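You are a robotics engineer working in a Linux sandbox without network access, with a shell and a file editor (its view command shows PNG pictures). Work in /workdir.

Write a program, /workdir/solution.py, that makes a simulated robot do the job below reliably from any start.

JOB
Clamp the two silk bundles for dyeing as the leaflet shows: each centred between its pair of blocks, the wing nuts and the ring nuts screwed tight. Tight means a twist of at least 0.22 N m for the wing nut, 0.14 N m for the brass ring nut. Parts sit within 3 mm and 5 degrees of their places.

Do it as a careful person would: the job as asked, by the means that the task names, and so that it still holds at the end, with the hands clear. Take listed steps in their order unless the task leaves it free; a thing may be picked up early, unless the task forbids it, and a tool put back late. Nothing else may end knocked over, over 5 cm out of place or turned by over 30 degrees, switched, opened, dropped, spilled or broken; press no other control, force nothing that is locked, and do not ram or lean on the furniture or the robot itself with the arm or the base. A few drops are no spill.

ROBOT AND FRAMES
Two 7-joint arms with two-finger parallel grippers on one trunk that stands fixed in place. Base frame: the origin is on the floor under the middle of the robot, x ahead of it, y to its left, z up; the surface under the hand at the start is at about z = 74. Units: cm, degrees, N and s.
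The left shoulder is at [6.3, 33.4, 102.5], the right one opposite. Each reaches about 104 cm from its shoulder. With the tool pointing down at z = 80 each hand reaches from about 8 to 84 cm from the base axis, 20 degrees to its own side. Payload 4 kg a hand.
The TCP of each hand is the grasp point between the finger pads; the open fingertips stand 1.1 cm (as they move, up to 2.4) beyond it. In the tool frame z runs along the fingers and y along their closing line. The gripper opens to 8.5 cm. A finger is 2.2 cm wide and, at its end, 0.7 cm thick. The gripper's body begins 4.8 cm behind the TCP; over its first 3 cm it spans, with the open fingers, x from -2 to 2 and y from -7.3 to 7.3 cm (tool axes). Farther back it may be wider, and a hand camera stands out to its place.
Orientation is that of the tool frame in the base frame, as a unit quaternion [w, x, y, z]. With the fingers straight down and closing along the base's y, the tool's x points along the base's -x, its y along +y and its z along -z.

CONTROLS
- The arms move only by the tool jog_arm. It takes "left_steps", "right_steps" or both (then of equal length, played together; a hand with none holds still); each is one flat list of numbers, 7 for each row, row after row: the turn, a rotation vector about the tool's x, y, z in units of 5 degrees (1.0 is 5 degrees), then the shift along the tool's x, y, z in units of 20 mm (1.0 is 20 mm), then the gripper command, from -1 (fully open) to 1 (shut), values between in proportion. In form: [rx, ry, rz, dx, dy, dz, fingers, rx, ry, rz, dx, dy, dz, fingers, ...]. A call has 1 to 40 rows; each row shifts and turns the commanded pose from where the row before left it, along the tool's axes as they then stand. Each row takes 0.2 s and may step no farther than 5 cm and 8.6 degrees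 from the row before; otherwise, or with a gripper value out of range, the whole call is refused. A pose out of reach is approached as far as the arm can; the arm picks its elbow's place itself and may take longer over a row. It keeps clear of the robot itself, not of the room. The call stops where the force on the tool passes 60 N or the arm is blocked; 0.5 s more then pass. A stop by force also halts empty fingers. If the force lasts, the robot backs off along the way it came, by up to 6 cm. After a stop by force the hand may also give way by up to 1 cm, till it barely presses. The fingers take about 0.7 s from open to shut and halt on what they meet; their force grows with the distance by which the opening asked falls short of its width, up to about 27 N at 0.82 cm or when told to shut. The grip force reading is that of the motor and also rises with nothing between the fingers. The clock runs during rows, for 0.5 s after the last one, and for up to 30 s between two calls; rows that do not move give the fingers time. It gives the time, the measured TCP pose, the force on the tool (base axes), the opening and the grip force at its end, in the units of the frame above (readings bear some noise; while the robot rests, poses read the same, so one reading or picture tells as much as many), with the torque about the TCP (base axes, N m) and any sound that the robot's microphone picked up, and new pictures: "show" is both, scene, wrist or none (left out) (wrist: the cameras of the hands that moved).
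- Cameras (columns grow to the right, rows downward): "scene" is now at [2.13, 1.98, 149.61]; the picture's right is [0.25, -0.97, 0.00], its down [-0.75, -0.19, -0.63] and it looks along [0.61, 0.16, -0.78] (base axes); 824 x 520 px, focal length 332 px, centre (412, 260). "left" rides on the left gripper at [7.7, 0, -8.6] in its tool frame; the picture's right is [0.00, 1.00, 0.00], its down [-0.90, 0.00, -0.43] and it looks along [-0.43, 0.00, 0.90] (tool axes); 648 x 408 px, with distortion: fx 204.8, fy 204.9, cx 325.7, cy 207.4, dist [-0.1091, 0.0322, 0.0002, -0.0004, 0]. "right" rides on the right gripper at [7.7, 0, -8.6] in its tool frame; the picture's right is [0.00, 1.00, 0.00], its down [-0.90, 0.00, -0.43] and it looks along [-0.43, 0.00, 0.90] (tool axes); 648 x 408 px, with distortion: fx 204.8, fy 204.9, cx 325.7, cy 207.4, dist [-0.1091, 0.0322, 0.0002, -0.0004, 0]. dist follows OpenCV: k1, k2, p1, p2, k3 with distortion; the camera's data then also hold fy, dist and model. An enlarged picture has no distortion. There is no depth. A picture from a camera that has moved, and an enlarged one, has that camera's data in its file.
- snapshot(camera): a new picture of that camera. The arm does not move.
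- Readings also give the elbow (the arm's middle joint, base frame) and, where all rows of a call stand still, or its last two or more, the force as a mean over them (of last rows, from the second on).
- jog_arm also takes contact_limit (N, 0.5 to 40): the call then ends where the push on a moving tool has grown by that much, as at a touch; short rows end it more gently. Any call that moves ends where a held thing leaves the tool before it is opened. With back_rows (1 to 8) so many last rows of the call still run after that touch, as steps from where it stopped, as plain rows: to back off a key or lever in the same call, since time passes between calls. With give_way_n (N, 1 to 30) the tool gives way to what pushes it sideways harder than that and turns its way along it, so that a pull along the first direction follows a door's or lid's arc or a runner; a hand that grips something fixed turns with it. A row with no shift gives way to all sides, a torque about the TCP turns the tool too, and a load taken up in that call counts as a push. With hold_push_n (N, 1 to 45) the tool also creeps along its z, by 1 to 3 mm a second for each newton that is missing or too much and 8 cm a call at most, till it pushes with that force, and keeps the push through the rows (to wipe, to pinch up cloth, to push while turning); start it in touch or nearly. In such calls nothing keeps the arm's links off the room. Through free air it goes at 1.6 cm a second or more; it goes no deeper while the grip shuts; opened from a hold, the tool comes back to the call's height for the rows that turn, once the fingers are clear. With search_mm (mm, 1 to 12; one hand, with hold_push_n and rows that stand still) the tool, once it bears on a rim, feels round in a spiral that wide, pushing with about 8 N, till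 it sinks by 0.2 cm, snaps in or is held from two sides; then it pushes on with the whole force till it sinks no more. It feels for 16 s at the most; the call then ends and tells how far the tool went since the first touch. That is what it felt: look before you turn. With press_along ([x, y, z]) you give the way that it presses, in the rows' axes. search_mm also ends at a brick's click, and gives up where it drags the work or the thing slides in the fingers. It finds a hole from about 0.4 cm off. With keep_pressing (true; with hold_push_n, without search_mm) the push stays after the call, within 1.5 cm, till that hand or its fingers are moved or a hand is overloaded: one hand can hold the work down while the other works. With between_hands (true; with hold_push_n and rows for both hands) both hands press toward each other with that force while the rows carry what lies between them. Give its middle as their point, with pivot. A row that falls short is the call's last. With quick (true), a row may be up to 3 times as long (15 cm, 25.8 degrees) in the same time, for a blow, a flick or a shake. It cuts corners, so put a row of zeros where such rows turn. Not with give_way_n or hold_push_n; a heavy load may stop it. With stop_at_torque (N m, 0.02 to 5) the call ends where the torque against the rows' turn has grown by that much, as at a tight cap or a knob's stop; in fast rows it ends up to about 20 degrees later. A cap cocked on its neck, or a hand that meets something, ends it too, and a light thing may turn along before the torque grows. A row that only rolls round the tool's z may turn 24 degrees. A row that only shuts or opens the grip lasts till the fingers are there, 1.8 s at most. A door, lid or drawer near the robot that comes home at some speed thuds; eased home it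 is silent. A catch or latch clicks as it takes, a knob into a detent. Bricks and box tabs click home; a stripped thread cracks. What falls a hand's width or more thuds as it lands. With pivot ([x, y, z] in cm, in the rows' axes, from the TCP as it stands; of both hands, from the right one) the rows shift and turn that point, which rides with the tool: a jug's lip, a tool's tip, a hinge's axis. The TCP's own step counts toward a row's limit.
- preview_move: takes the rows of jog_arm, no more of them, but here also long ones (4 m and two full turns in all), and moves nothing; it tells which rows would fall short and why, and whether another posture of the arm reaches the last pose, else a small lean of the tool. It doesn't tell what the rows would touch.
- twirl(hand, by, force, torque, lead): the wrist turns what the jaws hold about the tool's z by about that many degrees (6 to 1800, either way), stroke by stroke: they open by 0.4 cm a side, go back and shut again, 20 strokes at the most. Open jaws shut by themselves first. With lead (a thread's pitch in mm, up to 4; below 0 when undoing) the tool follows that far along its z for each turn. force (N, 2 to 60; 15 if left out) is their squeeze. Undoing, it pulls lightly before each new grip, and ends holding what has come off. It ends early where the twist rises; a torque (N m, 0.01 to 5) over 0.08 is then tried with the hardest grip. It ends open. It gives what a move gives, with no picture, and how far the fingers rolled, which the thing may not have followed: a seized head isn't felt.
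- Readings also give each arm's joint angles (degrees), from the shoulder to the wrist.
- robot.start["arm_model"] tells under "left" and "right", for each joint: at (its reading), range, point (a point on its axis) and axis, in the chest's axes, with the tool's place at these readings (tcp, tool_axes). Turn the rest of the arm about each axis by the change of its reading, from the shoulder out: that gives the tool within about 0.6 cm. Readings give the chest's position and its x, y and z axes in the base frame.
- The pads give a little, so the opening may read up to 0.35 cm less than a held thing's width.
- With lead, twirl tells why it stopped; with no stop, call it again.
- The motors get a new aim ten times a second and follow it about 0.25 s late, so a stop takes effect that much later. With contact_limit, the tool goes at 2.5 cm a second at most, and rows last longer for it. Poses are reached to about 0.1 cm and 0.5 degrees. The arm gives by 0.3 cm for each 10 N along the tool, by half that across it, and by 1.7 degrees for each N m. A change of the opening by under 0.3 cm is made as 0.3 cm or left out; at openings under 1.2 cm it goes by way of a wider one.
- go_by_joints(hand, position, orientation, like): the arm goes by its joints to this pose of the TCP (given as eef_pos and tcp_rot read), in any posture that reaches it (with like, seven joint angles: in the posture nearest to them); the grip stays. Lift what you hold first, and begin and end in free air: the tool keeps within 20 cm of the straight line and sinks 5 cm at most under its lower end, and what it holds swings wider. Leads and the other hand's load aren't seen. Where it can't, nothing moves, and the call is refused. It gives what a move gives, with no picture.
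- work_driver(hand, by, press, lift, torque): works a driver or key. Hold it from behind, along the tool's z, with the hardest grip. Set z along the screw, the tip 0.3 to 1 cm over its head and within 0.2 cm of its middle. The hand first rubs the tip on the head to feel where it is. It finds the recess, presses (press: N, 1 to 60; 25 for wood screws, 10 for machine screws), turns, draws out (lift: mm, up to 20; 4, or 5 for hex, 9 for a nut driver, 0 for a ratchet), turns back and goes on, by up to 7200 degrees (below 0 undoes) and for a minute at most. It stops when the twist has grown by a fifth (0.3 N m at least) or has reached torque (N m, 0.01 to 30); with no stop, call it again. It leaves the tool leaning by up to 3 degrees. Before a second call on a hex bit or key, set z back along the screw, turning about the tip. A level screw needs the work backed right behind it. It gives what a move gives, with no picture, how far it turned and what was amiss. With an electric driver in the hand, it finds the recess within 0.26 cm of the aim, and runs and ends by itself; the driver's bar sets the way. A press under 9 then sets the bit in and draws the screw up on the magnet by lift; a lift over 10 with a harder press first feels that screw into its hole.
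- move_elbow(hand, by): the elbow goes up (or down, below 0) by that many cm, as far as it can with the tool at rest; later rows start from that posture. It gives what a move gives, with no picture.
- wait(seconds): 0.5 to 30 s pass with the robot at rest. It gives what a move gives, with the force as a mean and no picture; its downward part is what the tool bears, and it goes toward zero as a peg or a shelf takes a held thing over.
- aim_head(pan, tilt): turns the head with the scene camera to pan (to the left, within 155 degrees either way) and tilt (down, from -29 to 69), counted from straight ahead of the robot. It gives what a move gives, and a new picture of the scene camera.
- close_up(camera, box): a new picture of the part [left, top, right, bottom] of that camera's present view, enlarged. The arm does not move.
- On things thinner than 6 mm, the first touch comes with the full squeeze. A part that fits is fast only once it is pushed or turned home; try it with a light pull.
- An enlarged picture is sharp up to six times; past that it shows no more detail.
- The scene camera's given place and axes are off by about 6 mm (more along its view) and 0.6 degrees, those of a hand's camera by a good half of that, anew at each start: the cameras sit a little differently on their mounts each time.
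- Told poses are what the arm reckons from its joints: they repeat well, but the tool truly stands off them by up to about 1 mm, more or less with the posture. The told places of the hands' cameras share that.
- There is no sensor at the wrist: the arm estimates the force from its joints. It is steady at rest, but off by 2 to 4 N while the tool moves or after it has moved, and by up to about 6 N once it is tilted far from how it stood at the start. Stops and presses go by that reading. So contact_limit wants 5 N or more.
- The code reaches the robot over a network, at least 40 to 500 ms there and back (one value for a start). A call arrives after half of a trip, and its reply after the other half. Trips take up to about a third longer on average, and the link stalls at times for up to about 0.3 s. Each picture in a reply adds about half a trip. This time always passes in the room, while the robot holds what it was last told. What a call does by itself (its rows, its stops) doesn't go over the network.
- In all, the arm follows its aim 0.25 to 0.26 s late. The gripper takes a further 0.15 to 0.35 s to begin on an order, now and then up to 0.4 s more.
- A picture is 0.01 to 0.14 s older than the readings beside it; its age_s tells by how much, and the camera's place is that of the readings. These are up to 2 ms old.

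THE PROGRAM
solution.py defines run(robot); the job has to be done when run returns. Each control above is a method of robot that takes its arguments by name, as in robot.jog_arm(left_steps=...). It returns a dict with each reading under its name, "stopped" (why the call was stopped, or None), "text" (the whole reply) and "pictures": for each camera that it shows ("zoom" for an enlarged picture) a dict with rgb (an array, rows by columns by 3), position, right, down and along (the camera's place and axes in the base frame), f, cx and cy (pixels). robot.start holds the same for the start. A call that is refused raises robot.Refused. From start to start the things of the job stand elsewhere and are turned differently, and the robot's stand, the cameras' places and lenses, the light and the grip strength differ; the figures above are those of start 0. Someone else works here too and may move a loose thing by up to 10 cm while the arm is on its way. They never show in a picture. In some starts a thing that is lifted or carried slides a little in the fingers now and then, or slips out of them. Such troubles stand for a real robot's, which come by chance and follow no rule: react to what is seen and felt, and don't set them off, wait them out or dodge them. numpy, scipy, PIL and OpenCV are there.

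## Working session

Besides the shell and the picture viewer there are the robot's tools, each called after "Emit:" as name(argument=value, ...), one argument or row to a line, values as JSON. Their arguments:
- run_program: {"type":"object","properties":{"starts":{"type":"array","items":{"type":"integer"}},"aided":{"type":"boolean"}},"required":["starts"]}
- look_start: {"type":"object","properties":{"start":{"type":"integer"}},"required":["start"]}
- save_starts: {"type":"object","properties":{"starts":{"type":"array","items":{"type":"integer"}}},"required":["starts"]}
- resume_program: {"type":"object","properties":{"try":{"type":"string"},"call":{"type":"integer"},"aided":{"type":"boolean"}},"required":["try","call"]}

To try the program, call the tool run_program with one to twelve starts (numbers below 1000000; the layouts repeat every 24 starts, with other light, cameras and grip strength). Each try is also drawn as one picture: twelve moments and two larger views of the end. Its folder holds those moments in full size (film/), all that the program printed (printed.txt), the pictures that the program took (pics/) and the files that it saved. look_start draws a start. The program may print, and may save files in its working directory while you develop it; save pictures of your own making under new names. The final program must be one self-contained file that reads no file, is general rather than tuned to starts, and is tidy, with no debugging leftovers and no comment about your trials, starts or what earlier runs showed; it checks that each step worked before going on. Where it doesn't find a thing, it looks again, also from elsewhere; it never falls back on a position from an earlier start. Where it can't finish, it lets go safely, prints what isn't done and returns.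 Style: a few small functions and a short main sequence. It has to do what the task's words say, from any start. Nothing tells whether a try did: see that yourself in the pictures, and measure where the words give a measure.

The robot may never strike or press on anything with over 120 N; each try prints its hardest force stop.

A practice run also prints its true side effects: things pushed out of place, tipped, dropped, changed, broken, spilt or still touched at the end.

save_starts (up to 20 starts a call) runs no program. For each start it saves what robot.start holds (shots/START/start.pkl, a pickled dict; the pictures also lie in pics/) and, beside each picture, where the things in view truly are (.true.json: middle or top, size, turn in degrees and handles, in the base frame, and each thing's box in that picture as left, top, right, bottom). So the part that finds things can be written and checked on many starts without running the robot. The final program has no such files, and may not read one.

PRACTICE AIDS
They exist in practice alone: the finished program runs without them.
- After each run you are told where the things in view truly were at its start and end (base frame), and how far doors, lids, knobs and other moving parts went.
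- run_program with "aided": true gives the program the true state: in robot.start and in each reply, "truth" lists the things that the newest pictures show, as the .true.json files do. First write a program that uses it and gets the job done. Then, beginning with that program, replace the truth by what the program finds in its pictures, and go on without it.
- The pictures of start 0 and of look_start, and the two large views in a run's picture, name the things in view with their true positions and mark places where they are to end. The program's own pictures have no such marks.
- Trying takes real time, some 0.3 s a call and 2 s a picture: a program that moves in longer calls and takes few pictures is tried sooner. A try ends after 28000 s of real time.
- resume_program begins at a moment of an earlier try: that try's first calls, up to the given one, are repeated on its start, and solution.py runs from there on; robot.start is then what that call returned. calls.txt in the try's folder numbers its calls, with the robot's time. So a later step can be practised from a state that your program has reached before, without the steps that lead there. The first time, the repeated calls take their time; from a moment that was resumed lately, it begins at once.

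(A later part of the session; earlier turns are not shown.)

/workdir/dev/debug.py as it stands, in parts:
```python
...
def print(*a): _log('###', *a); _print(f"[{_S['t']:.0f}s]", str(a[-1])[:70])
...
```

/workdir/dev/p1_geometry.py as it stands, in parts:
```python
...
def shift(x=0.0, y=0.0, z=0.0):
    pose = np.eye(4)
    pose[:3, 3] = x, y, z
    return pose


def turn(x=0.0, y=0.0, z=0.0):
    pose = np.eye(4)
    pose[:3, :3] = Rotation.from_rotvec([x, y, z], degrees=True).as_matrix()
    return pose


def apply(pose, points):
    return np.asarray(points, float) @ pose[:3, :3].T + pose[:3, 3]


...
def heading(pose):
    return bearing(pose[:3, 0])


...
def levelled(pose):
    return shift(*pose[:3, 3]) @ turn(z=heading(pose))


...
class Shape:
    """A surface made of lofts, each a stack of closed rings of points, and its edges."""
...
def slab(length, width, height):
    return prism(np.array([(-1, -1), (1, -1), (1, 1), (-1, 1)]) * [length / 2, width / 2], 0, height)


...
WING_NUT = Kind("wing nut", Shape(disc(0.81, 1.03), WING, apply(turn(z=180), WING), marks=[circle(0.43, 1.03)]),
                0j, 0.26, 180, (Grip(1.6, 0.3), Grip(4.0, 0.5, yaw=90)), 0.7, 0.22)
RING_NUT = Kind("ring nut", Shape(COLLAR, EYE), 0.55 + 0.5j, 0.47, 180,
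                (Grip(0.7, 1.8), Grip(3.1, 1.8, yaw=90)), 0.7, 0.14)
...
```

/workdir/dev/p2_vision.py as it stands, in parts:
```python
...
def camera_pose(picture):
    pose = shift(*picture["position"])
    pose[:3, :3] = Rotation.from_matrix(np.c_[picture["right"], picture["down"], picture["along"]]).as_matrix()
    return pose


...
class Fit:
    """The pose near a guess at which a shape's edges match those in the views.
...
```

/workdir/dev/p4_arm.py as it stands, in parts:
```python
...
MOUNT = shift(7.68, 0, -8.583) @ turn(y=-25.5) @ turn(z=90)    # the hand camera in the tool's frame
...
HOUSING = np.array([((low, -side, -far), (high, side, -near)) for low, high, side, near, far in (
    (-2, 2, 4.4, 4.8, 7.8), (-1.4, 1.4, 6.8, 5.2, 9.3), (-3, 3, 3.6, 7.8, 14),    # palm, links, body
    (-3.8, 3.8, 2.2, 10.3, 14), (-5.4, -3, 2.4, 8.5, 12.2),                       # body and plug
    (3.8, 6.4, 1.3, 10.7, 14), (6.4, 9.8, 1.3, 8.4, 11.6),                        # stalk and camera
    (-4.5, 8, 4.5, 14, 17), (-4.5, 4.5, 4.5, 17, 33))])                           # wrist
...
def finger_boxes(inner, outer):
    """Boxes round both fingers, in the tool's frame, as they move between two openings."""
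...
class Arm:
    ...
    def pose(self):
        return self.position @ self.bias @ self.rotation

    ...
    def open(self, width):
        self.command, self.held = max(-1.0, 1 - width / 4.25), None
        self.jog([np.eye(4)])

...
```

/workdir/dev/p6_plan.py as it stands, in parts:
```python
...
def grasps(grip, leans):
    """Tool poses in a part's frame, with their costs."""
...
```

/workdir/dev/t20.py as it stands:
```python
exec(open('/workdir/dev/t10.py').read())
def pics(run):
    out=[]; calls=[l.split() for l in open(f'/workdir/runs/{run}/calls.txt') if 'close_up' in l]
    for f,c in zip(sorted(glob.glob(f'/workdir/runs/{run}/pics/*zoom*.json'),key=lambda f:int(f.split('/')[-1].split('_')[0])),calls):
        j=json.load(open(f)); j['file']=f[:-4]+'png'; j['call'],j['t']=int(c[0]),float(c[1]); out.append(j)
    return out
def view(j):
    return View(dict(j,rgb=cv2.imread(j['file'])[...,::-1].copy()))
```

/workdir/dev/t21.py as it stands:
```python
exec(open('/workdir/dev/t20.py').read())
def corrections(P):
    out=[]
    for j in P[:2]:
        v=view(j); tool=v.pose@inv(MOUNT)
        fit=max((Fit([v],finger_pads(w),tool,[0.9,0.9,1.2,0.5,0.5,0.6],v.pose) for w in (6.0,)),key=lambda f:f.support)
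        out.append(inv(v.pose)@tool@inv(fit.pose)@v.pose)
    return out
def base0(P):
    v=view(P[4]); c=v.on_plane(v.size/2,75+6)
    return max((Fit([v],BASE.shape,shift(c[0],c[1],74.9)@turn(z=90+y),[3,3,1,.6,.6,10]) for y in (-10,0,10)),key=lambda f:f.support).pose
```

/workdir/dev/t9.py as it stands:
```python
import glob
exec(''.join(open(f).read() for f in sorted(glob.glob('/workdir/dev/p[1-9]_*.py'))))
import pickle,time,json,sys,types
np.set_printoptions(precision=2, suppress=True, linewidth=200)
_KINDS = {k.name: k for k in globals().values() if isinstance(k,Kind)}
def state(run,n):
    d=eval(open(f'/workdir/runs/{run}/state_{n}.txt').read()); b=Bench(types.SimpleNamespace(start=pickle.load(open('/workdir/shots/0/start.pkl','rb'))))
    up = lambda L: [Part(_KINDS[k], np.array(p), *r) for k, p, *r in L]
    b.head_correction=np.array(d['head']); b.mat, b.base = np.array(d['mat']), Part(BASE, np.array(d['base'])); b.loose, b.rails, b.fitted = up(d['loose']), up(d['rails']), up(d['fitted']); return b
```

```bash
cd /workdir; cat dev/p4*.py; sed -n '/^class Fit/,$p' dev/p2*.py; grep -n "WING_NUT\|RING_NUT" dev/p1*.py
```

```text
# ---------------------------------------------------------------- the arms

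MOUNT = shift(7.68, 0, -8.583) @ turn(y=-25.5) @ turn(z=90)    # the hand camera in the tool's frame
REACH, WRIST = 72.8, 31.0                                      # shoulder to wrist at most; wrist to TCP
ELBOW_UP = [0, 15, 0, 100, 0, 65, 0]
PLAY = 1.4                                                     # extra opening round a part
HOUSING = np.array([((low, -side, -far), (high, side, -near)) for low, high, side, near, far in (
    (-2, 2, 4.4, 4.8, 7.8), (-1.4, 1.4, 6.8, 5.2, 9.3), (-3, 3, 3.6, 7.8, 14),    # palm, links, body
    (-3.8, 3.8, 2.2, 10.3, 14), (-5.4, -3, 2.4, 8.5, 12.2),                       # body and plug
    (3.8, 6.4, 1.3, 10.7, 14), (6.4, 9.8, 1.3, 8.4, 11.6),                        # stalk and camera
    (-4.5, 8, 4.5, 14, 17), (-4.5, 4.5, 4.5, 17, 33))])                           # wrist


class Trouble(Exception):
    """A step has not worked out as planned."""


def finger_boxes(inner, outer):
    """Boxes round both fingers, in the tool's frame, as they move between two openings."""
    tip = fingertip(inner)
    one = np.array([((-x, inner / 2, back), (x, outer / 2 + y, front)) for x, y, back, front in
                    ((1.1, 0.7, tip - 1, tip), (1.1, 1.4, tip - 4, tip - 1),
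                     (1.9, 1.4, -5.2, tip - 4), (1.4, 3.2, -5.2, tip - 4.2))])
    return np.concatenate([one, np.sort(one * [1, -1, 1], axis=1)])


@lru_cache(maxsize=None)
def gripper_skin(inner, outer, margin):
    """Points all over the gripper, grown by a margin everywhere but beyond the fingertips."""
    grow = np.array([[-1], [1]])
    fingers = np.minimum(finger_boxes(inner, outer) + grow * [margin - 0.1, margin, margin],
                         [np.inf, np.inf, fingertip(inner)])
    skin = []
    for low, high in np.concatenate([fingers, HOUSING + grow * (margin + 0.2)]):
        axes = [np.linspace(a, b, int((b - a) / 0.65) + 2) for a, b in zip(low, high)]
        points = np.stack(np.meshgrid(*axes), -1).reshape(-1, 3)
        skin.append(points[(points == high).any(1) | (points == low)[:, :2].any(1)])
    return np.concatenate(skin)


def close_up(robot, camera, whole, points, margin):
    """An enlarged picture of some points and a margin round them; whole is the camera's full view."""
    pixels, border = whole.project(points), margin * whole.f / norm(points - whole.pose[:3, 3], axis=1).mean()
    low, high = np.clip([pixels.min(0) - border, pixels.max(0) + border], 0, whole.size)
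    half = whole.size / 2 * np.clip(((high - low) / whole.size).max(), 0.22, 1)
    middle = np.clip((low + high) / 2, half, whole.size - half)
    box = [int(edge) for edge in np.r_[middle - half, middle + half]]
    return robot.close_up(camera=camera, box=box)["pictures"]["zoom"]


class Arm:
    """One arm with its gripper and camera. Poses are in the frame in which its pictures are given."""

    def __init__(self, robot, side):
        self.robot, self.side, sign = robot, side, 1 if side == "left" else -1
        self.shoulder = np.array([6.3, 33.4 * sign, 102.5])
        self.rest = pointing_down((40, 5 + 41 * sign, 100), 0, 15)
        self.rolls = np.array([-120, 120]) - 15 * sign
        self.bias, self.correction = np.eye(4), np.eye(4)
        self.command, self.parked = -1.0, False
        self.held = None    # a Part, posed in the tool's frame
        self.note(robot.start)

    def note(self, reply):
        w, x, y, z = reply[self.side + "_tcp_rot"]
        self.position = shift(*reply[self.side + "_eef_pos"])
        self.rotation = turn(*Rotation.from_quat([x, y, z, w]).as_rotvec(degrees=True))
        self.width, self.twist = reply[self.side + "_gripper_width"], reply[self.side + "_moment"][2]
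        return reply.get("stopped")

    @property
    def pose(self):
        return self.position @ self.bias @ self.rotation

    def span(self, tool):
        """From the shoulder to the wrist."""
        return tool[:3, 3] - WRIST * tool[:3, 2] - self.shoulder

    def roll(self, tool):
        """How far the hand is turned about the upright from the middle of its range."""
        return wrap(bearing([tool[0, 0] - tool[1, 1], tool[1, 0] + tool[0, 1]]) - bearing(self.span(tool)))

    def within_reach(self, tool):
        span = self.span(tool)
        excess = max(0.0, norm(span[:2]) - np.sqrt(REACH ** 2 - span[2] ** 2))
        return shift(*-excess * unit(span[:2])) @ tool

    def line(self, start, goal, step):
        """Poses from start to goal, one per row, that keep the wrist within its range."""
        ends = []
        for tool in start, goal:
            yaw = bearing(self.span(tool)) + self.roll(tool)
            ends.append(np.r_[tool[:3, 3], rotation_of(tool @ turn(x=180) @ turn(z=-yaw)), yaw])
        change = ends[1] - ends[0]
        count = int(max(norm(change[:3]) / step, (norm(change[3:6]) + abs(change[6])) / 8.3)) + 1
        return [shift(*at[:3]) @ turn(*at[3:6]) @ turn(z=at[6]) @ turn(x=180)
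                for at in np.linspace(*ends, count + 1)[1:]]

    def jog(self, steps, **options):
        """Makes steps, each in the tool's frame; tells why it stopped early, if it did."""
        for first in range(0, len(steps), 40):
            rows = [[*rotation_of(step) / 5, *step[:3, 3] / 2, self.command] for step in steps[first:first + 40]]
            stopped = self.note(self.robot.jog_arm(**{self.side + "_steps": np.ravel(rows).tolist()}, **options))
            if self.held and self.width < 0.25:
                name, self.held = self.held.kind.name, None
                raise Trouble(f"the {name} has slipped out of the fingers")
            if stopped:
                return stopped

    def follow(self, poses, **options):
        self.parked = False
        return self.jog([inv(before) @ after for before, after in zip([self.pose] + poses, poses)], **options)

    def move(self, *goals, step=3.0):
        legs = zip((self.pose,) + goals, goals)
        stopped = self.follow([pose for start, goal in legs for pose in self.line(start, goal, step)])
        if stopped:
            self.jog([np.eye(4)] * 5)
            raise Trouble(f"the {self.side} arm was stopped: {stopped}")

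    def settle(self, goal):
        """Moves to a pose as closely as the joints allow."""
        for gain in 1.0, 0.8, 0.7, 0.7, 0.5:
            self.move(shift(*(1 - gain) * (self.pose - goal)[:3, 3]) @ goal, step=1.5)
            if norm((self.pose - goal)[:3, 3] * [1, 1, 0.5]) < 0.045:
                return
        if gap(self.pose, goal) > 0.25:
            raise Trouble(f"the {self.side} hand does not get to its place")

    def feel_to(self, goal, step):
        """Moves gently to a pose; False if something is in the way."""
        for _ in range(3):
            before = self.pose
            if not self.follow(self.line(before, goal, step), contact_limit=12) or gap(self.pose, goal) < 0.3:
                return True
            if gap(self.pose, before) < 0.3:
                break
        return False

    def open(self, width):
        self.command, self.held = max(-1.0, 1 - width / 4.25), None
        self.jog([np.eye(4)])

    def shut(self):
        self.command = 1.0
        self.jog([np.eye(4)])

    def go_by_joints(self, tool):
        x, y, z, w = Rotation.from_matrix(tool[:3, :3]).as_quat().tolist()
        self.note(self.robot.go_by_joints(hand=self.side, position=tool[:3, 3].tolist(),
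                                          orientation=[w, x, y, z], like=ELBOW_UP))

    def look(self, points, margin):
        """A close view of some points; it also aligns the arm's readings with its pictures."""
        whole = View(self.robot.start["pictures"][self.side])
        whole.pose = self.pose @ MOUNT @ self.correction
        picture = close_up(self.robot, self.side, whole, points, margin)
        self.bias = inv(self.position) @ camera_pose(picture) @ inv(MOUNT) @ inv(self.rotation)
        view = View(picture, self.correction)
        view.cover = [self.cover()]
        return view

    def calibrate(self):
        """Finds how the camera truly sits from where it sees the finger pads; tells whether it saw them."""
        self.open(6.0)
        pads = finger_pads(self.width)
        view = self.look(apply(self.pose, pads.corners), 1.3)
        view.cover = []
        fit = Fit([view], pads, self.pose, [0.9, 0.9, 1.2, 0.5, 0.5, 0.6], view.pose)
        if fit.support > 0.4:
            self.correction = self.correction @ inv(view.pose) @ self.pose @ inv(fit.pose) @ view.pose
        return fit.support > 0.4

    def cover(self):
        """Triangles of the fingers and the palm, which hide things from the hand's camera."""
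        boxes = np.concatenate([finger_boxes(self.width, self.width), HOUSING[:2]])
        lofts = [slab(*(high - low)) + [*(low + high)[:2] / 2, low[2]] for low, high in boxes]
        return apply(self.pose, Shape(*lofts).triangles)
class Fit:
    """The pose near a guess at which a shape's edges match those in the views.

    spread tells how far the guess may be off, in three shifts and three turns along the axes of
    frame. support, up to 1, tells how much of the expected edges the views show.
    """

    def __init__(self, views, shape, guess, spread, frame=None, cover=(), tries=3):
        self.views, self.shape, self.cover, self.spread = views, shape, cover, np.array(spread, float)
        self.frame = shift(*guess[:3, 3]) if frame is None else frame
        self.local = inv(self.frame) @ guess
        self.pose, self.support = guess, 0.0
        if sum(len(points) for _, points, _ in self.edges(np.zeros(6))) >= 25:
            starts = [np.zeros(6)] + [self.search(np.random.default_rng(seed)) for seed in range(tries)]
            self.support, best = max((self.refine(start) for start in starts), key=lambda result: result[0])
            self.pose = self.poses(best)[0]

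    def poses(self, moves):
        moves = np.atleast_2d(moves) * self.spread
        poses = np.tile(np.eye(4), (len(moves), 1, 1))
        poses[:, :3, :3], poses[:, :3, 3] = Rotation.from_rotvec(moves[:, 3:], degrees=True).as_matrix(), moves[:, :3]
        return self.frame @ poses @ self.local

    def edges(self, move):
        found = [(view, *view.edges_of(self.shape, self.poses(move)[0], self.cover)) for view in self.views]
        return [entry for entry in found if len(entry[1])]

    def pixels(self, view, points, moves):
        poses = self.poses(moves)
        return view.project(points @ poses[:, :3, :3].transpose(0, 2, 1) + poses[:, None, :3, 3])

    def agreement(self, edges, moves, typical, least_blur):
        """For each move, how much of the edges the views show; edges of a rare direction count more."""
        total, weight = np.zeros(len(moves)), 1e-9
        for view, points, directions in edges:
            every = np.s_[::len(points) * len(moves) // 60000 + 1]
            pixels = self.pixels(view, points[every], moves)
            blur = np.clip(np.median(norm(pixels.std(0), axis=1)) / 6, least_blur, 10)
            wanted = doubled(view.normals(self.poses(typical)[0], points[every], directions[every]))
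            weights = (np.maximum(wanted @ wanted.T, 0) ** 4).sum(1) ** -0.6
            found = lookup(cv2.GaussianBlur(view.directions, (0, 0), blur), pixels)
            total, weight = total + blur / least_blur * (found * wanted).sum(2) @ weights, weight + weights.sum()
        return total / weight

    def search(self, random):
        """Narrows a cloud of trial poses on ever sharper edge maps."""
        moves = random.uniform(-1, 1, (1000, 6)) * (self.spread > 0)
        best = np.zeros(6)
        for stage in range(6):
            if stage % 2 == 0:
                edges = self.edges(best)
            elite = moves[np.argsort(-self.agreement(edges, moves, best, 1))[:25]]
            best = elite[0]
            a, b, c = elite[random.integers(0, 25, (3, 400))]
            moves = np.r_[elite, np.clip(a + 0.4 * (b - c), -1.2, 1.2)]
        return best

    def refine(self, move):
        """Pulls the edge points onto the nearest edges by robust least squares."""
        for reach in 5, 4, 3, 2, 2:
            if reach in (5, 3):
                edges = self.edges(move)
            if not edges:
                return 0.0, move
            slopes, offsets = [], []
            for view, points, directions in edges:
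                normals = view.normals(self.poses(move)[0], points, directions)
                pixels = self.pixels(view, points, move + np.r_[np.zeros((1, 6)), 1e-3 * np.eye(6)])
                slopes.append(((pixels[1:] - pixels[0]) * normals).sum(2).T / 1e-3)
                offsets.append(view.edge_offsets(pixels[0], normals, reach))
            slopes, offsets = np.concatenate(slopes), np.nan_to_num(np.concatenate(offsets), nan=1e6)
            step = np.zeros(6)
            for _ in range(4):
                weights = 1 / (1 + ((offsets - slopes @ step) * 2 / reach) ** 2) ** 2
                step = np.linalg.solve(slopes.T * weights @ slopes + 8 * np.eye(6),
                                       slopes.T * weights @ offsets - 8 * move)
            move = move + step
        return self.agreement(edges, [move], move, 0.5)[0], move
229:WING_NUT = Kind("wing nut", Shape(disc(0.81, 1.03), WING, apply(turn(z=180), WING), marks=[circle(0.43, 1.03)]),
231:RING_NUT = Kind("ring nut", Shape(COLLAR, EYE), 0.55 + 0.5j, 0.47, 180,
235:NUTS = WING_NUT, RING_NUT
242:LEAFLET += [(kind, shift(x, 0, z)) for kind, z in ((WASHER, 11.76), (WING_NUT, 12.06), (RING_NUT, 14.73))
```

```bash
cd /workdir; cat dev/t10.py; sed -n 205,243p dev/p1*.py; ls runs | tail -14; cat > /tmp/y1.py <<'E'
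import sys,time
exec(open('/workdir/dev/t21.py').read())
run=sys.argv[1]; every=int(sys.argv[2])
P=pics(run); C=corrections(P)
print(P[0].keys())
n=0
for j in P[2:]:
    v=view(j); tool=v.pose@inv(MOUNT)
    if tool[2,2]<-0.999 and 87<tool[2,3]<94.5:
        n+=1
        print(j['call'],j.get('camera'),np.round(tool[:3,3],2),round(heading(tool)),round(j['f']))
E
python3 /tmp/y1.py 051_start374 1 | tail -70
```

```text
exec(open('/workdir/dev/t9.py').read())
def load(run,n):
    d=pickle.load(open(f'/workdir/runs/{run}/f{n:03d}.pkl','rb')); vs=[]
    for j,f,c,p,*cv in d['views']:
        v=View.__new__(View); v.cover=cv[0] if cv else []; v.rgb=cv2.imdecode(j,1); v.f,v.centre,v.pose=f,c,p; v.size=np.array(v.rgb.shape[1::-1]); vs.append(v)
    d['views']=vs; return d
def draw(v,items,crop=None,w=640):
    im=cv2.resize(v.rgb[...,::-1],None,fx=2,fy=2,interpolation=cv2.INTER_CUBIC); im=(255*(im/255.)**.7).astype(np.uint8)
    for shape,pose,cover in items:
        P,D=v.edges_of(shape,pose,cover)
        for p in (v.project(apply(pose,P))[::3]*2+.5 if len(P) else []): cv2.circle(im,tuple(int(round(q)) for q in p*16),16,(0,255,0),-1,cv2.LINE_AA,4)
    if crop is not None:
        px=v.project(crop)*2; c=(px.min(0)+px.max(0))/2; h=max((px.max(0)-px.min(0))*[1,1/.632])*.6
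        im=cv2.getRectSubPix(im,(int(2*h),int(2*h*.632)),tuple(c))
    return cv2.resize(im,(w,int(w*.632)),interpolation=cv2.INTER_AREA)
def sheet(ims,cols):
    while len(ims)%cols: ims.append(0*ims[0])
    cv2.imwrite('/tmp/m.png',np.vstack([np.hstack(ims[i:i+cols]) for i in range(0,len(ims),cols)]))


MAT, MAT_THICKNESS, RAIL = np.array([16.0, 34.0]), 0.87, 0.8    # half depth and width; the washers lie on rails
CARD = (18, -21, -1), (18, 21, -1), (24, 21, 26), (24, -21, 26)    # the leaflet, in the mat's frame
ROD_X, ROD_TOP, PLATE, PITCH = 7.55, 15.65, 1.8, 0.125
ROD = lathe((0.38, PLATE), (0.38, ROD_TOP - 0.1), (0.3, ROD_TOP), (0, ROD_TOP), sides=16)
WING = apply(turn(x=90), prism([(0.61, 0.11), (1.02, 0.11), (2.01, 1.18), (1.94, 1.8), (1.27, 1.83),
                                (1.08, 1.73), (0.61, 1.05)], -0.19, 0.19))
COLLAR = lathe((0, 0), (0.96, 0), (0.96, 1.11), (0.58, 1.41), (0, 1.41))
EYE = apply(shift(z=2.55) @ turn(x=90),
            lathe(*[(1.21 + 0.36 * np.cos(a), 0.36 * np.sin(a)) for a in np.linspace(0.3, 0.3 + 2 * np.pi, 13)]))
BUNDLE, SQUASH = Shape(slab(7.87, 5.7, 1.8)), 0.91    # a grip narrows the silk

BASE = Kind("clamp base", Shape(slab(20, 10, PLATE), ROD + [ROD_X, 0, 0], ROD - [ROD_X, 0, 0],
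                                marks=[circle(2.65, PLATE), circle(2.86, PLATE)]), 0.03 + 0.03j, 0.45, 180)
RED = Kind("red block", Shape(disc(2.6, 1.0, 48)), 0.77 + 0.07j, 0.6, 0, (Grip(5.2, 0.25),))
YELLOW = Kind("yellow block", Shape(slab(4.6, 4.6, 1.0)), 0.56 + 0.57j, 0.6, 90, (Grip(4.6, 0.25),))
CREAM = Kind("cream bundle", BUNDLE, 0.16 + 0.15j, 0.55, 180,
             (Grip(5.4, 0.6, (0, 1, -1, 1.8, 2.5)), Grip(7.6, 0.6, yaw=90)))
PINK = Kind("pink bundle", BUNDLE, 0.3 + 0.01j, 0.52, 180, CREAM.grips)
BAR = Kind("clamp bar", Shape(slab(19, 5, 1.2), marks=[circle(0.5, 1.2, x) for x in (-ROD_X, ROD_X)]),
           0.34 + 0.23j, 0.55, 180, (Grip(5.0, 0.25, (0, 1, -1, 2, -2)),))
WASHER = Kind("washer", Shape(disc(1.215, 0.3), marks=[circle(0.445, 0.3)]), 0j, 0.33, 0,
              (Grip(2.4, -0.35), Grip(2.4, -0.12, corner=0.8)), 0.5)
WING_NUT = Kind("wing nut", Shape(disc(0.81, 1.03), WING, apply(turn(z=180), WING), marks=[circle(0.43, 1.03)]),
                0j, 0.26, 180, (Grip(1.6, 0.3), Grip(4.0, 0.5, yaw=90)), 0.7, 0.22)
RING_NUT = Kind("ring nut", Shape(COLLAR, EYE), 0.55 + 0.5j, 0.47, 180,
                (Grip(0.7, 1.8), Grip(3.1, 1.8, yaw=90)), 0.7, 0.14)
WASHER_RAIL = Kind("rail", Shape(slab(5.4, 0.6, RAIL)), 0j, 0.0, 180)
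BOARD = Kind("mat", Shape(slab(*2 * MAT, MAT_THICKNESS) - [0, 0, MAT_THICKNESS]), 0j, 0.0, 180)
NUTS = WING_NUT, RING_NUT
HARDWARE = WASHER, *NUTS
ON_RODS = BAR, *HARDWARE

# The leaflet's order, with each part's place on the base.
LEAFLET = [(kind, shift(z=z)) for kind, z in ((RED, 1.8), (CREAM, 2.8), (RED, 4.6), (BAR, 5.6),
                                              (YELLOW, 6.8), (PINK, 7.8), (YELLOW, 9.55), (BAR, 10.55))]
LEAFLET += [(kind, shift(x, 0, z)) for kind, z in ((WASHER, 11.76), (WING_NUT, 12.06), (RING_NUT, 14.73))
            for x in (-ROD_X, ROD_X)]
049_start348
050_start348
051_start374
051_start376
051_start378
051_start379
051_start380
051_start381
051_start382
051_start383
051_start384
051_start385
051_start386
051_start387
441 None [59.48  4.03 90.41] 135 267
447 None [59.54  4.03 90.43] 136 730
448 None [59.52  4.04 90.41] 136 269
456 None [59.44  4.07 90.33] 135 724
457 None [59.45  4.08 90.34] 135 268
463 None [59.45  4.02 90.29] 136 721
464 None [59.46  4.1  90.29] 136 267
471 None [59.47  3.92 90.1 ] 136 720
472 None [59.48  3.94 90.1 ] 136 265
482 None [59.44  4.04 89.96] 136 728
483 None [59.42  4.04 89.94] 136 267
522 None [ 59.37 -10.77  90.18] 124 714
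523 None [ 59.37 -10.77  90.18] 123 250
530 None [ 59.46 -10.89  90.39] 123 725
531 None [ 59.46 -10.89  90.39] 123 255
541 None [ 59.44 -10.99  90.34] 123 725
542 None [ 59.44 -10.98  90.35] 123 256
552 None [ 59.53 -10.97  90.23] 123 724
553 None [ 59.53 -10.96  90.22] 123 254
563 None [ 59.5  -10.98  90.18] 123 721
564 None [ 59.5  -10.97  90.18] 123 253
570 None [ 59.39 -10.94  90.1 ] 123 724
571 None [ 59.39 -10.94  90.11] 123 251
579 None [ 59.4  -11.01  90.09] 123 729
580 None [ 59.4 -11.   90.1] 123 251
591 None [59.37  4.14 93.33] -45 298
600 None [59.5   4.06 90.06] -45 800
601 None [59.48  4.06 90.03] -45 266
617 None [59.49  4.11 90.  ] 36 790
618 None [59.49  4.12 89.99] 36 291
639 None [ 59.39 -10.92  93.27] 123 285
648 None [ 59.43 -10.98  90.08] 123 725
649 None [ 59.43 -10.96  90.08] 123 251
676 None [59.58  4.12 93.22] -43 299
685 None [59.44  3.91 89.99] -44 795
686 None [59.44  3.92 90.01] -44 265
706 None [ 59.49 -11.08  93.15] 4 386
715 None [ 59.49 -10.92  89.96] 4 724
716 None [ 59.47 -10.92  89.97] 4 334
729 None [ 59.45 -11.09  89.96] 113 720
730 None [ 59.45 -11.08  89.96] 113 250
744 None [59.56  3.97 93.13] 76 305
753 None [59.31  4.   89.99] 75 795
754 None [59.31  4.   90.  ] 75 281
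785 None [59.38  4.11 89.89] 35 795
786 None [59.38  4.11 89.9 ] 35 290
800 None [ 59.37 -11.01  93.22] 113 283
809 None [ 59.32 -11.04  89.9 ] 114 724
810 None [ 59.32 -11.05  89.91] 114 249
837 None [59.46  3.98 93.18] 33 340
846 None [59.4   3.95 89.88] 33 795
847 None [59.41  3.95 89.89] 33 294
876 None [ 59.38 -11.02  93.14] 164 352
885 None [ 59.2  -10.85  89.84] 164 724
886 None [ 59.18 -10.85  89.85] 165 328
916 None [ 59.28 -11.03  93.19] -11 408
925 None [ 59.25 -10.88  89.96] -10 725
926 None [ 59.25 -10.89  89.96] -10 350
952 None [ 59.28 -11.15  93.07] -11 406
961 None [ 59.35 -10.98  90.04] -11 728
962 None [ 59.32 -10.99  90.02] -11 349
991 None [ 59.36 -11.    93.22] -1 405
1000 None [ 59.18 -10.9   90.04] -1 725
1001 None [ 59.17 -10.9   90.03] -1 339
1027 None [ 59.32 -11.13  93.13] -8 421
1036 None [ 59.29 -10.88  89.97] -8 724
1037 None [ 59.29 -10.87  89.98] -8 361
1063 None [ 59.34 -11.16  93.15] -9 422
1072 None [ 59.28 -11.03  89.95] -8 724
1073 None [ 59.28 -11.03  89.97] -8 358
```

```bash
cd /workdir; grep close_up runs/051_start374/calls.txt | sed -n '1,3p;100,102p'; head -20 dev/t9.py; cat > /tmp/y2.py <<'E'
import sys,time,os
os.environ['OMP_NUM_THREADS']='1'
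exec(open('/workdir/dev/t21.py').read())
cv2.setNumThreads(1)
lo,hi,every=map(int,sys.argv[1:4])
for run in sys.argv[4:]:
  P=pics(run); C=corrections(P)
  side={int(l.split()[0]):('right' in l) for l in open(f'/workdir/runs/{run}/calls.txt') if 'close_up' in l}
  n=0
  for j in P[2:]:
    if not lo<=j['call']<=hi or j['f']<600: continue
    v=view(j); tool=v.pose@inv(MOUNT)
    if tool[2,2]<-0.999 and 87.5<tool[2,3]<95.5:
        n+=1
        if n%every: continue
        kind=WING_NUT if tool[2,3]<91.5 else RING_NUT
        v.pose=v.pose@C[side[j['call']]]
        boxes=np.concatenate([finger_boxes(5.4,5.4),HOUSING[:2]])
        v.cover=[apply(tool,Shape(*[slab(*(h-l))+[*(l+h)[:2]/2,l[2]] for l,h in boxes]).triangles)]
        grasp=next(grasps(kind.grips[0],(0,)))[1]
        nut=levelled(shift(z=-0.3)@tool@inv(grasp))
        frame=shift(*nut[:3,3])@turn(z=heading(tool)); t=time.process_time()
        fits=[Fit([v],kind.shape,nut@turn(z=y),[0.002,0.15,0.3,0,0,10],frame) for y in range(-60,120,15)]
        b=max(fits,key=lambda f:f.support)
        print(run[-3:],j['call'],kind.name[:4],' '.join('%3d'%(100*f.support) for f in fits),'| best %4d'%((heading(b.pose)-heading(nut)+60)%180-60),'dz %.2f'%(b.pose-nut)[2,3],'%.1fs'%(time.process_time()-t),flush=True)
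E
(timeout 170 python3 /tmp/y2.py 590 1100 1 051_start374 > /tmp/a.txt 2>&1 &  timeout 170 python3 /tmp/y2.py 400 3000 5 051_start378 051_start381 051_start384 051_start387 > /tmp/b.txt 2>&1; wait); cat /tmp/a.txt /tmp/b.txt
```

```text
4 15.5 s close_up
6 17.5 s close_up
8 19.5 s close_up
457 774.6 s close_up
463 792.0 s close_up
464 792.3 s close_up
import glob
exec(''.join(open(f).read() for f in sorted(glob.glob('/workdir/dev/p[1-9]_*.py'))))
import pickle,time,json,sys,types
np.set_printoptions(precision=2, suppress=True, linewidth=200)
_KINDS = {k.name: k for k in globals().values() if isinstance(k,Kind)}
def state(run,n):
    d=eval(open(f'/workdir/runs/{run}/state_{n}.txt').read()); b=Bench(types.SimpleNamespace(start=pickle.load(open('/workdir/shots/0/start.pkl','rb'))))
    up = lambda L: [Part(_KINDS[k], np.array(p), *r) for k, p, *r in L]
    b.head_correction=np.array(d['head']); b.mat, b.base = np.array(d['mat']), Part(BASE, np.array(d['base'])); b.loose, b.rails, b.fitted = up(d['loose']), up(d['rails']), up(d['fitted']); return b
374 600 wing   9  11  15  19  22  17  12  10  10   9  11   9 | best    0 dz 0.17 2.1s
374 617 wing   9  11  13  19  20  18  12  11  10   8  12  11 | best    0 dz 0.09 2.2s
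374 648 wing   2   3   5   7  11  11   7   4   1   3   1   3 | best    3 dz -0.35 2.4s
374 685 wing   8  10  15  17  19  16  11  10   9   9   8   8 | best   -1 dz 0.24 2.1s
374 715 wing   4   4   7  12  12  10   4   5   5   5   6   5 | best   -7 dz 0.07 2.1s
374 729 wing   4   7   9  13  12  15   9   7   5   5   3   4 | best    9 dz -0.16 2.2s
374 753 wing  12  11  19  28  28  25  14  13  11  11  14  14 | best    1 dz -0.17 2.4s
374 785 wing   8   9  10  17  17  20  15  10   9  10  11   8 | best    7 dz -0.04 2.2s
374 809 wing   3   7   7  13  14  14   9   6   5   5   6   5 | best    7 dz 0.05 2.3s
374 846 wing   9  10  11  17  22  22  15   9   9  10  11   9 | best   10 dz -0.11 2.4s
374 885 wing   3   4   6   6   8   8   8   7   7   7   9   8 | best   96 dz -0.31 2.2s
374 925 wing   7   6   4   7   7   8   4   6   4   5   9   9 | best  103 dz -0.28 2.3s
374 961 wing   7   6   5   8   8   9   5   5   4   5   8   9 | best    9 dz -0.05 2.2s
374 1000 wing   6   5   4   8   9   7   5   7   6   6   6   7 | best   -4 dz -0.34 2.1s
374 1036 wing   8   7   5   9   9   7   6   6   4   4   7   9 | best  103 dz -0.12 2.4s
374 1072 wing   6   6   5   8   8   8   5   4   6   6   7   8 | best    5 dz 0.24 2.6s
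378 475 wing  12  15  18  24  33  24  20  14  12  12  13  12 | best    0 dz -0.12 2.1s
378 577 wing  12  15  16  25  30  22  17  16  12  12  13  12 | best    0 dz 0.06 2.2s
378 620 wing  12  16  16  26  31  24  16  15  13  13  14  13 | best    0 dz -0.14 2.1s
378 718 wing   6   6   8  17  17  13   9   9   9   7   7   6 | best    0 dz -0.27 2.1s
378 857 wing   5   5   5   6   6   3   0   0   0   5   4   3 | best   -4 dz -0.25 2.1s
378 990 wing  10   4   4   9  11  11   5   3   3   2   3   3 | best    4 dz -0.01 2.4s
378 1109 wing   7   7   7   7   7   7   7   2   2   3   4   6 | best   22 dz 0.16 2.3s
378 1214 ring   4  10  13  13   7   7   6   0   0   2   2   3 | best  -19 dz -0.33 3.9s
378 1268 ring   5   7  11   6   6   6   6   2   0   1   3   2 | best  -25 dz -0.36 3.9s
378 1427 ring   3   6   8  18  19  18   8   6   4   5   5   4 | best    0 dz -0.31 3.7s
378 1473 ring  20  23  32  51  52  52  30  20  16  16  16  17 | best    0 dz -0.22 3.5s
378 1541 ring  16  20  27  46  46  45  32  21  14  15  15  15 | best    0 dz -0.01 4.1s
381 473 wing   0   0   2   3   4   3   4   4   4   2   2   0 | best   53 dz -0.35 2.2s
381 543 wing  12  15  16  20  28  21  16  16  12  11  12  11 | best    0 dz -0.04 3.0s
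381 585 wing  10  10  16  20  23  18  14  12  10  10  10  10 | best    0 dz 0.01 2.7s
381 715 wing   9  12  14  19  23  21  14  13  11  11  11  10 | best    0 dz 0.00 2.1s
381 862 wing   0  -1   3   5   4   4   4   4   4   2   1   0 | best  -12 dz 0.41 2.2s
381 1024 wing   9  12  14  18  18  28  28  18  13  12  11   8 | best   26 dz -0.02 2.2s
381 1125 ring   0   3   7  11  11   7   7   3   0   3   0   1 | best   -4 dz -0.37 3.9s
381 1194 ring   0   2   6  11  11   7   7   5   3   3   2   0 | best   -4 dz -0.01 4.1s
381 1337 ring  16  23  27  45  45  43  26  18  15  15  13  16 | best    0 dz 0.44 4.1s
381 1379 ring  17  20  27  43  43  43  29  21  15  14  14  15 | best   -1 dz 0.11 3.2s
381 1461 ring  14  18  25  38  41  41  27  16  16  14  13  14 | best    0 dz 0.01 4.0s
384 483 wing  11  14  14  20  26  26  17  11  10  11  11  11 | best    1 dz -0.02 2.4s
384 556 wing  13  16  19  33  32  32  18  18  14  16  16  13 | best    0 dz 0.09 2.5s
384 598 wing  13  15  15  22  27  21  16  16  12  14  14  12 | best    0 dz -0.06 2.3s
384 721 wing  14  18  22  25  31  27  20  15  15  16  16  14 | best    0 dz -0.01 2.2s
384 853 wing   6   8  13  15  16  24  25  13   9  10   8   6 | best   24 dz 0.07 3.2s
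384 960 ring  18  22  35  54  54  54  31  20  17  17  19  19 | best    0 dz -0.05 4.0s
384 1001 ring  18  23  31  49  50  50  31  21  15  15  16  16 | best    0 dz 0.05 3.6s
384 1100 ring   4   4   9  10  13  13  12   9   1   1   0   0 | best   22 dz -0.18 4.0s
384 1177 ring  21  23  32  53  53  53  31  21  17  16  17  16 | best    0 dz 0.16 3.7s
384 1225 ring  14  16  20  37  37  36  25  14  10  10  11  10 | best    0 dz 0.16 4.7s
387 438 wing   2   4   6  13  11  11   9   6   5   2   3   4 | best   -3 dz 0.13 2.4s
387 526 wing  10  11  14  19  24  17  13  12  11  11  11   9 | best    0 dz 0.03 2.1s
387 579 wing   4   4   5  12  12  10  10   8   6   3   5   4 | best    3 dz 0.33 2.1s
387 712 wing   1   3   3   6   9   9   4   4   3   1   2   2 | best    3 dz -0.01 2.4s
387 846 wing   1   2   2   8   9   9   7   4   4   3   1   2 | best    1 dz 0.02 2.8s
387 932 ring   2   2   6   6   4   8   9   0   1   0   0   1 | best   18 dz -0.34 3.5s
387 1002 ring   4   8   8  10  14  15   9   5   2   1   0   2 | best    6 dz 0.00 3.8s
387 1142 ring  16   5  14  44  17  23  10   9   7  14   9   9 | best    0 dz 0.57 4.6s
387 1190 ring  17  22  30  51  52  51  28  17  14  13  14  15 | best    0 dz -0.15 3.7s
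387 1277 ring  16  21  28  48  47  48  28  18  16  13  13  16 | best    0 dz -0.24 3.5s
```

```bash
cd /workdir; python3 - <<'E'
s=open('/tmp/y2.py').read()
s=s.replace("        v.pose=v.pose@C[side[j['call']]]\n","""        ys=[(view_pose(k)@inv(MOUNT))[1,3] for k in N]
        v.pose=v.pose@C[int(tool[1,3]<(min(ys)+max(ys))/2)]
""")
s=s.replace("  n=0\n","""  n=0
  view_pose=lambda k: camera_pose(k)
  N=[k for k in P[2:] if k['f']>650 and (camera_pose(k)@inv(MOUNT))[2,2]<-0.999 and 88<(camera_pose(k)@inv(MOUNT))[2,3]<95]
""")
open('/tmp/y2.py','w').write(s)
E
(timeout 100 python3 /tmp/y2.py 800 1100 1 051_start374 > /tmp/a.txt 2>&1; timeout 70 python3 /tmp/y2.py 400 3000 8 051_start376 051_start380 051_start385 >> /tmp/a.txt 2>&1 ) &  timeout 100 python3 /tmp/y2.py 400 3000 7 051_start378 051_start381 051_start387 051_start383 > /tmp/b.txt 2>&1; wait; cat /tmp/a.txt /tmp/b.txt
```

```text
374 809 wing  10  13  14  23  28  23  17   9  10  11   9  10 | best    0 dz 0.11 2.2s
374 846 wing   9  10  11  17  22  22  15   9   9  10  11   9 | best   10 dz -0.11 2.1s
374 885 wing   9   8  14  20  20  20  15  12  14  24  24  12 | best   81 dz 0.25 2.8s
374 925 wing  15  13  17  22  22  22  17  13  14  23  23  14 | best   88 dz -0.10 2.1s
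374 961 wing  11  11  12  16  16  17  13  11  10  21  21  21 | best   90 dz 0.02 2.4s
374 1000 wing  11  14  17  22  22  19  13  13  14  23  23  13 | best   84 dz -0.22 2.8s
374 1036 wing  12  13  16  20  21  20  14  11  13  23  22  22 | best   89 dz -0.03 2.6s
374 1072 wing  12  12  15  21  21  21  17  12  14  22  24  24 | best   91 dz -0.02 2.3s
376 493 wing   3   5   7  10  10   7   6   1   3   2   3   4 | best   -2 dz -0.16 2.7s
376 713 wing  13  16  21  27  30  25  16  15  13  12  13  12 | best    0 dz -0.18 2.3s
376 920 wing   2   4   8  12  11  10   8   5   6   5   4   4 | best   -4 dz -0.06 2.2s
376 1081 ring   5  10  12  21  21  19  12   8   6   5   6   7 | best    0 dz 0.04 3.3s
376 1190 ring   6  12  17  16  23  24  14  12   8   8   9   8 | best    2 dz -0.17 3.8s
376 1308 ring  21  24  32  53  53  52  36  23  18  17  17  17 | best    0 dz -0.26 3.5s
380 494 wing  11  15  16  22  29  20  16  14  14  13  13  11 | best    0 dz 0.01 2.1s
380 615 wing  11  14  17  21  27  24  16  14  13  12  14  11 | best    0 dz -0.12 2.3s
380 840 ring  17  20  30  54  54  55  30  21  15  14  15  15 | best    0 dz 0.01 4.0s
380 948 ring  14  19  29  52  52  51  29  19  13  12  13  14 | best    0 dz 0.14 3.4s
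380 1097 ring  17  25  32  51  51  51  29  18  15  15  16  16 | best    0 dz -0.09 4.6s
385 527 wing   5   6   6   5   6   6   6   2   3   3   3   4 | best  -38 dz -0.08 2.6s
385 627 wing   9  13  16  21  22  20  11  10   9   9   9   8 | best    1 dz -0.29 2.5s
385 848 wing  10   9  17  27  27  24  19   8   9  11  13  13 | best   -1 dz -0.04 2.1s
385 996 ring  19  21  31  54  55  53  32  20  17  16  16  17 | best    0 dz 0.02 3.9s
385 1159 ring   5   5   7   4   4   8   7   7   7   2   6   3 | best    4 dz -0.33 4.0s
385 1231 ring   4   4   3   4   7   5   6   7   6   3   3   3 | best   46 dz -0.28 4.9s
378 493 wing   1   3   3   5   6   6   5   4   3   3   2   2 | best    0 dz 0.21 2.3s
378 613 wing  12  15  17  23  27  22  20  15  11  11  12  11 | best    0 dz 0.01 2.1s
378 741 wing  11  14  17  23  29  21  17  13  11  11  13  10 | best    0 dz -0.13 2.2s
378 946 wing  11  14  17  22  26  23  12  10   9   9  11  12 | best    0 dz -0.01 2.2s
378 1109 wing  10  13  15  20  25  25  11   8  10   9  11   9 | best    2 dz -0.24 2.3s
378 1234 ring  17  25  30  53  53  53  30  21  19  15  15  15 | best    0 dz -0.09 3.5s
378 1359 ring  16  25  28  40  54  54  33  24  17  15  15  14 | best    5 dz -0.03 2.9s
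378 1484 ring  13  17  21  32  32  30  22  14  12  10  11  10 | best    0 dz 0.35 3.0s
381 491 wing  11  11  16  21  28  23  20  14  11  11  12  12 | best    0 dz 0.04 2.1s
381 574 wing  12  13  16  21  25  19  14  14  10  10  11  10 | best    0 dz -0.02 2.1s
381 731 wing  10  13  14  20  25  18  14  12   9   9  10  10 | best    0 dz 0.02 2.1s
381 952 wing   7   7  10  15  16  21  21  13   8   8   7   5 | best   25 dz 0.17 2.0s
381 1125 ring  16  20  32  53  54  53  29  24  16  16  15  15 | best    0 dz -0.13 3.2s
381 1246 ring  13  19  30  51  52  48  27  23  16  13  13  13 | best    0 dz 0.01 3.6s
381 1372 ring  17  21  29  48  48  48  27  17  16  14  14  16 | best    0 dz -0.11 2.9s
381 1481 ring   2   5   7  10  12  11  11  11   7   3   1   0 | best   -8 dz -0.10 2.9s
387 500 wing  11  12  14  18  26  24  13  12  11  11  11   9 | best    0 dz 0.07 2.2s
387 558 wing  11  15  16  22  26  18  14  12  12  11  12  10 | best    0 dz -0.05 2.2s
387 746 wing  11  15  20  26  29  24  19  12  10  11  12  12 | best    0 dz 0.13 2.4s
387 912 ring  18  24  32  56  56  55  31  20  17  17  16  17 | best    0 dz 0.03 3.4s
387 1002 ring  16  22  30  49  49  48  30  24  17  14  14  15 | best    0 dz -0.26 3.8s
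387 1160 ring  14  21  29  45  46  45  28  17  15  13  14  14 | best    0 dz 0.10 3.5s
387 1251 ring  18  20  31  49  49  49  29  19  15  14  14  16 | best    0 dz -0.13 3.4s
383 482 wing   3   5   8   8   6   6   6   4   4   3   5   4 | best  -21 dz 0.36 2.6s
383 566 wing  11  11  14  18  24  17  13  12  12  10  11   9 | best    0 dz 0.07 2.3s
383 696 wing   7   9  11  15  20  19  10   7   9  11  11  10 | best    0 dz -0.24 3.1s
383 858 ring  17  21  30  54  55  52  28  18  16  15  14  15 | best   -1 dz 0.12 4.3s
383 944 ring   7  11  16  34  36  35  16   6   3   6   5   7 | best    0 dz -0.46 3.5s
383 1081 ring   4   8  12  40  40  40  19  19   4  11   4   4 | best   -1 dz -0.53 2.8s
383 1185 ring   0   1   4   6   9   8   5   3   0  -1   0   1 | best    4 dz -0.22 3.5s
```

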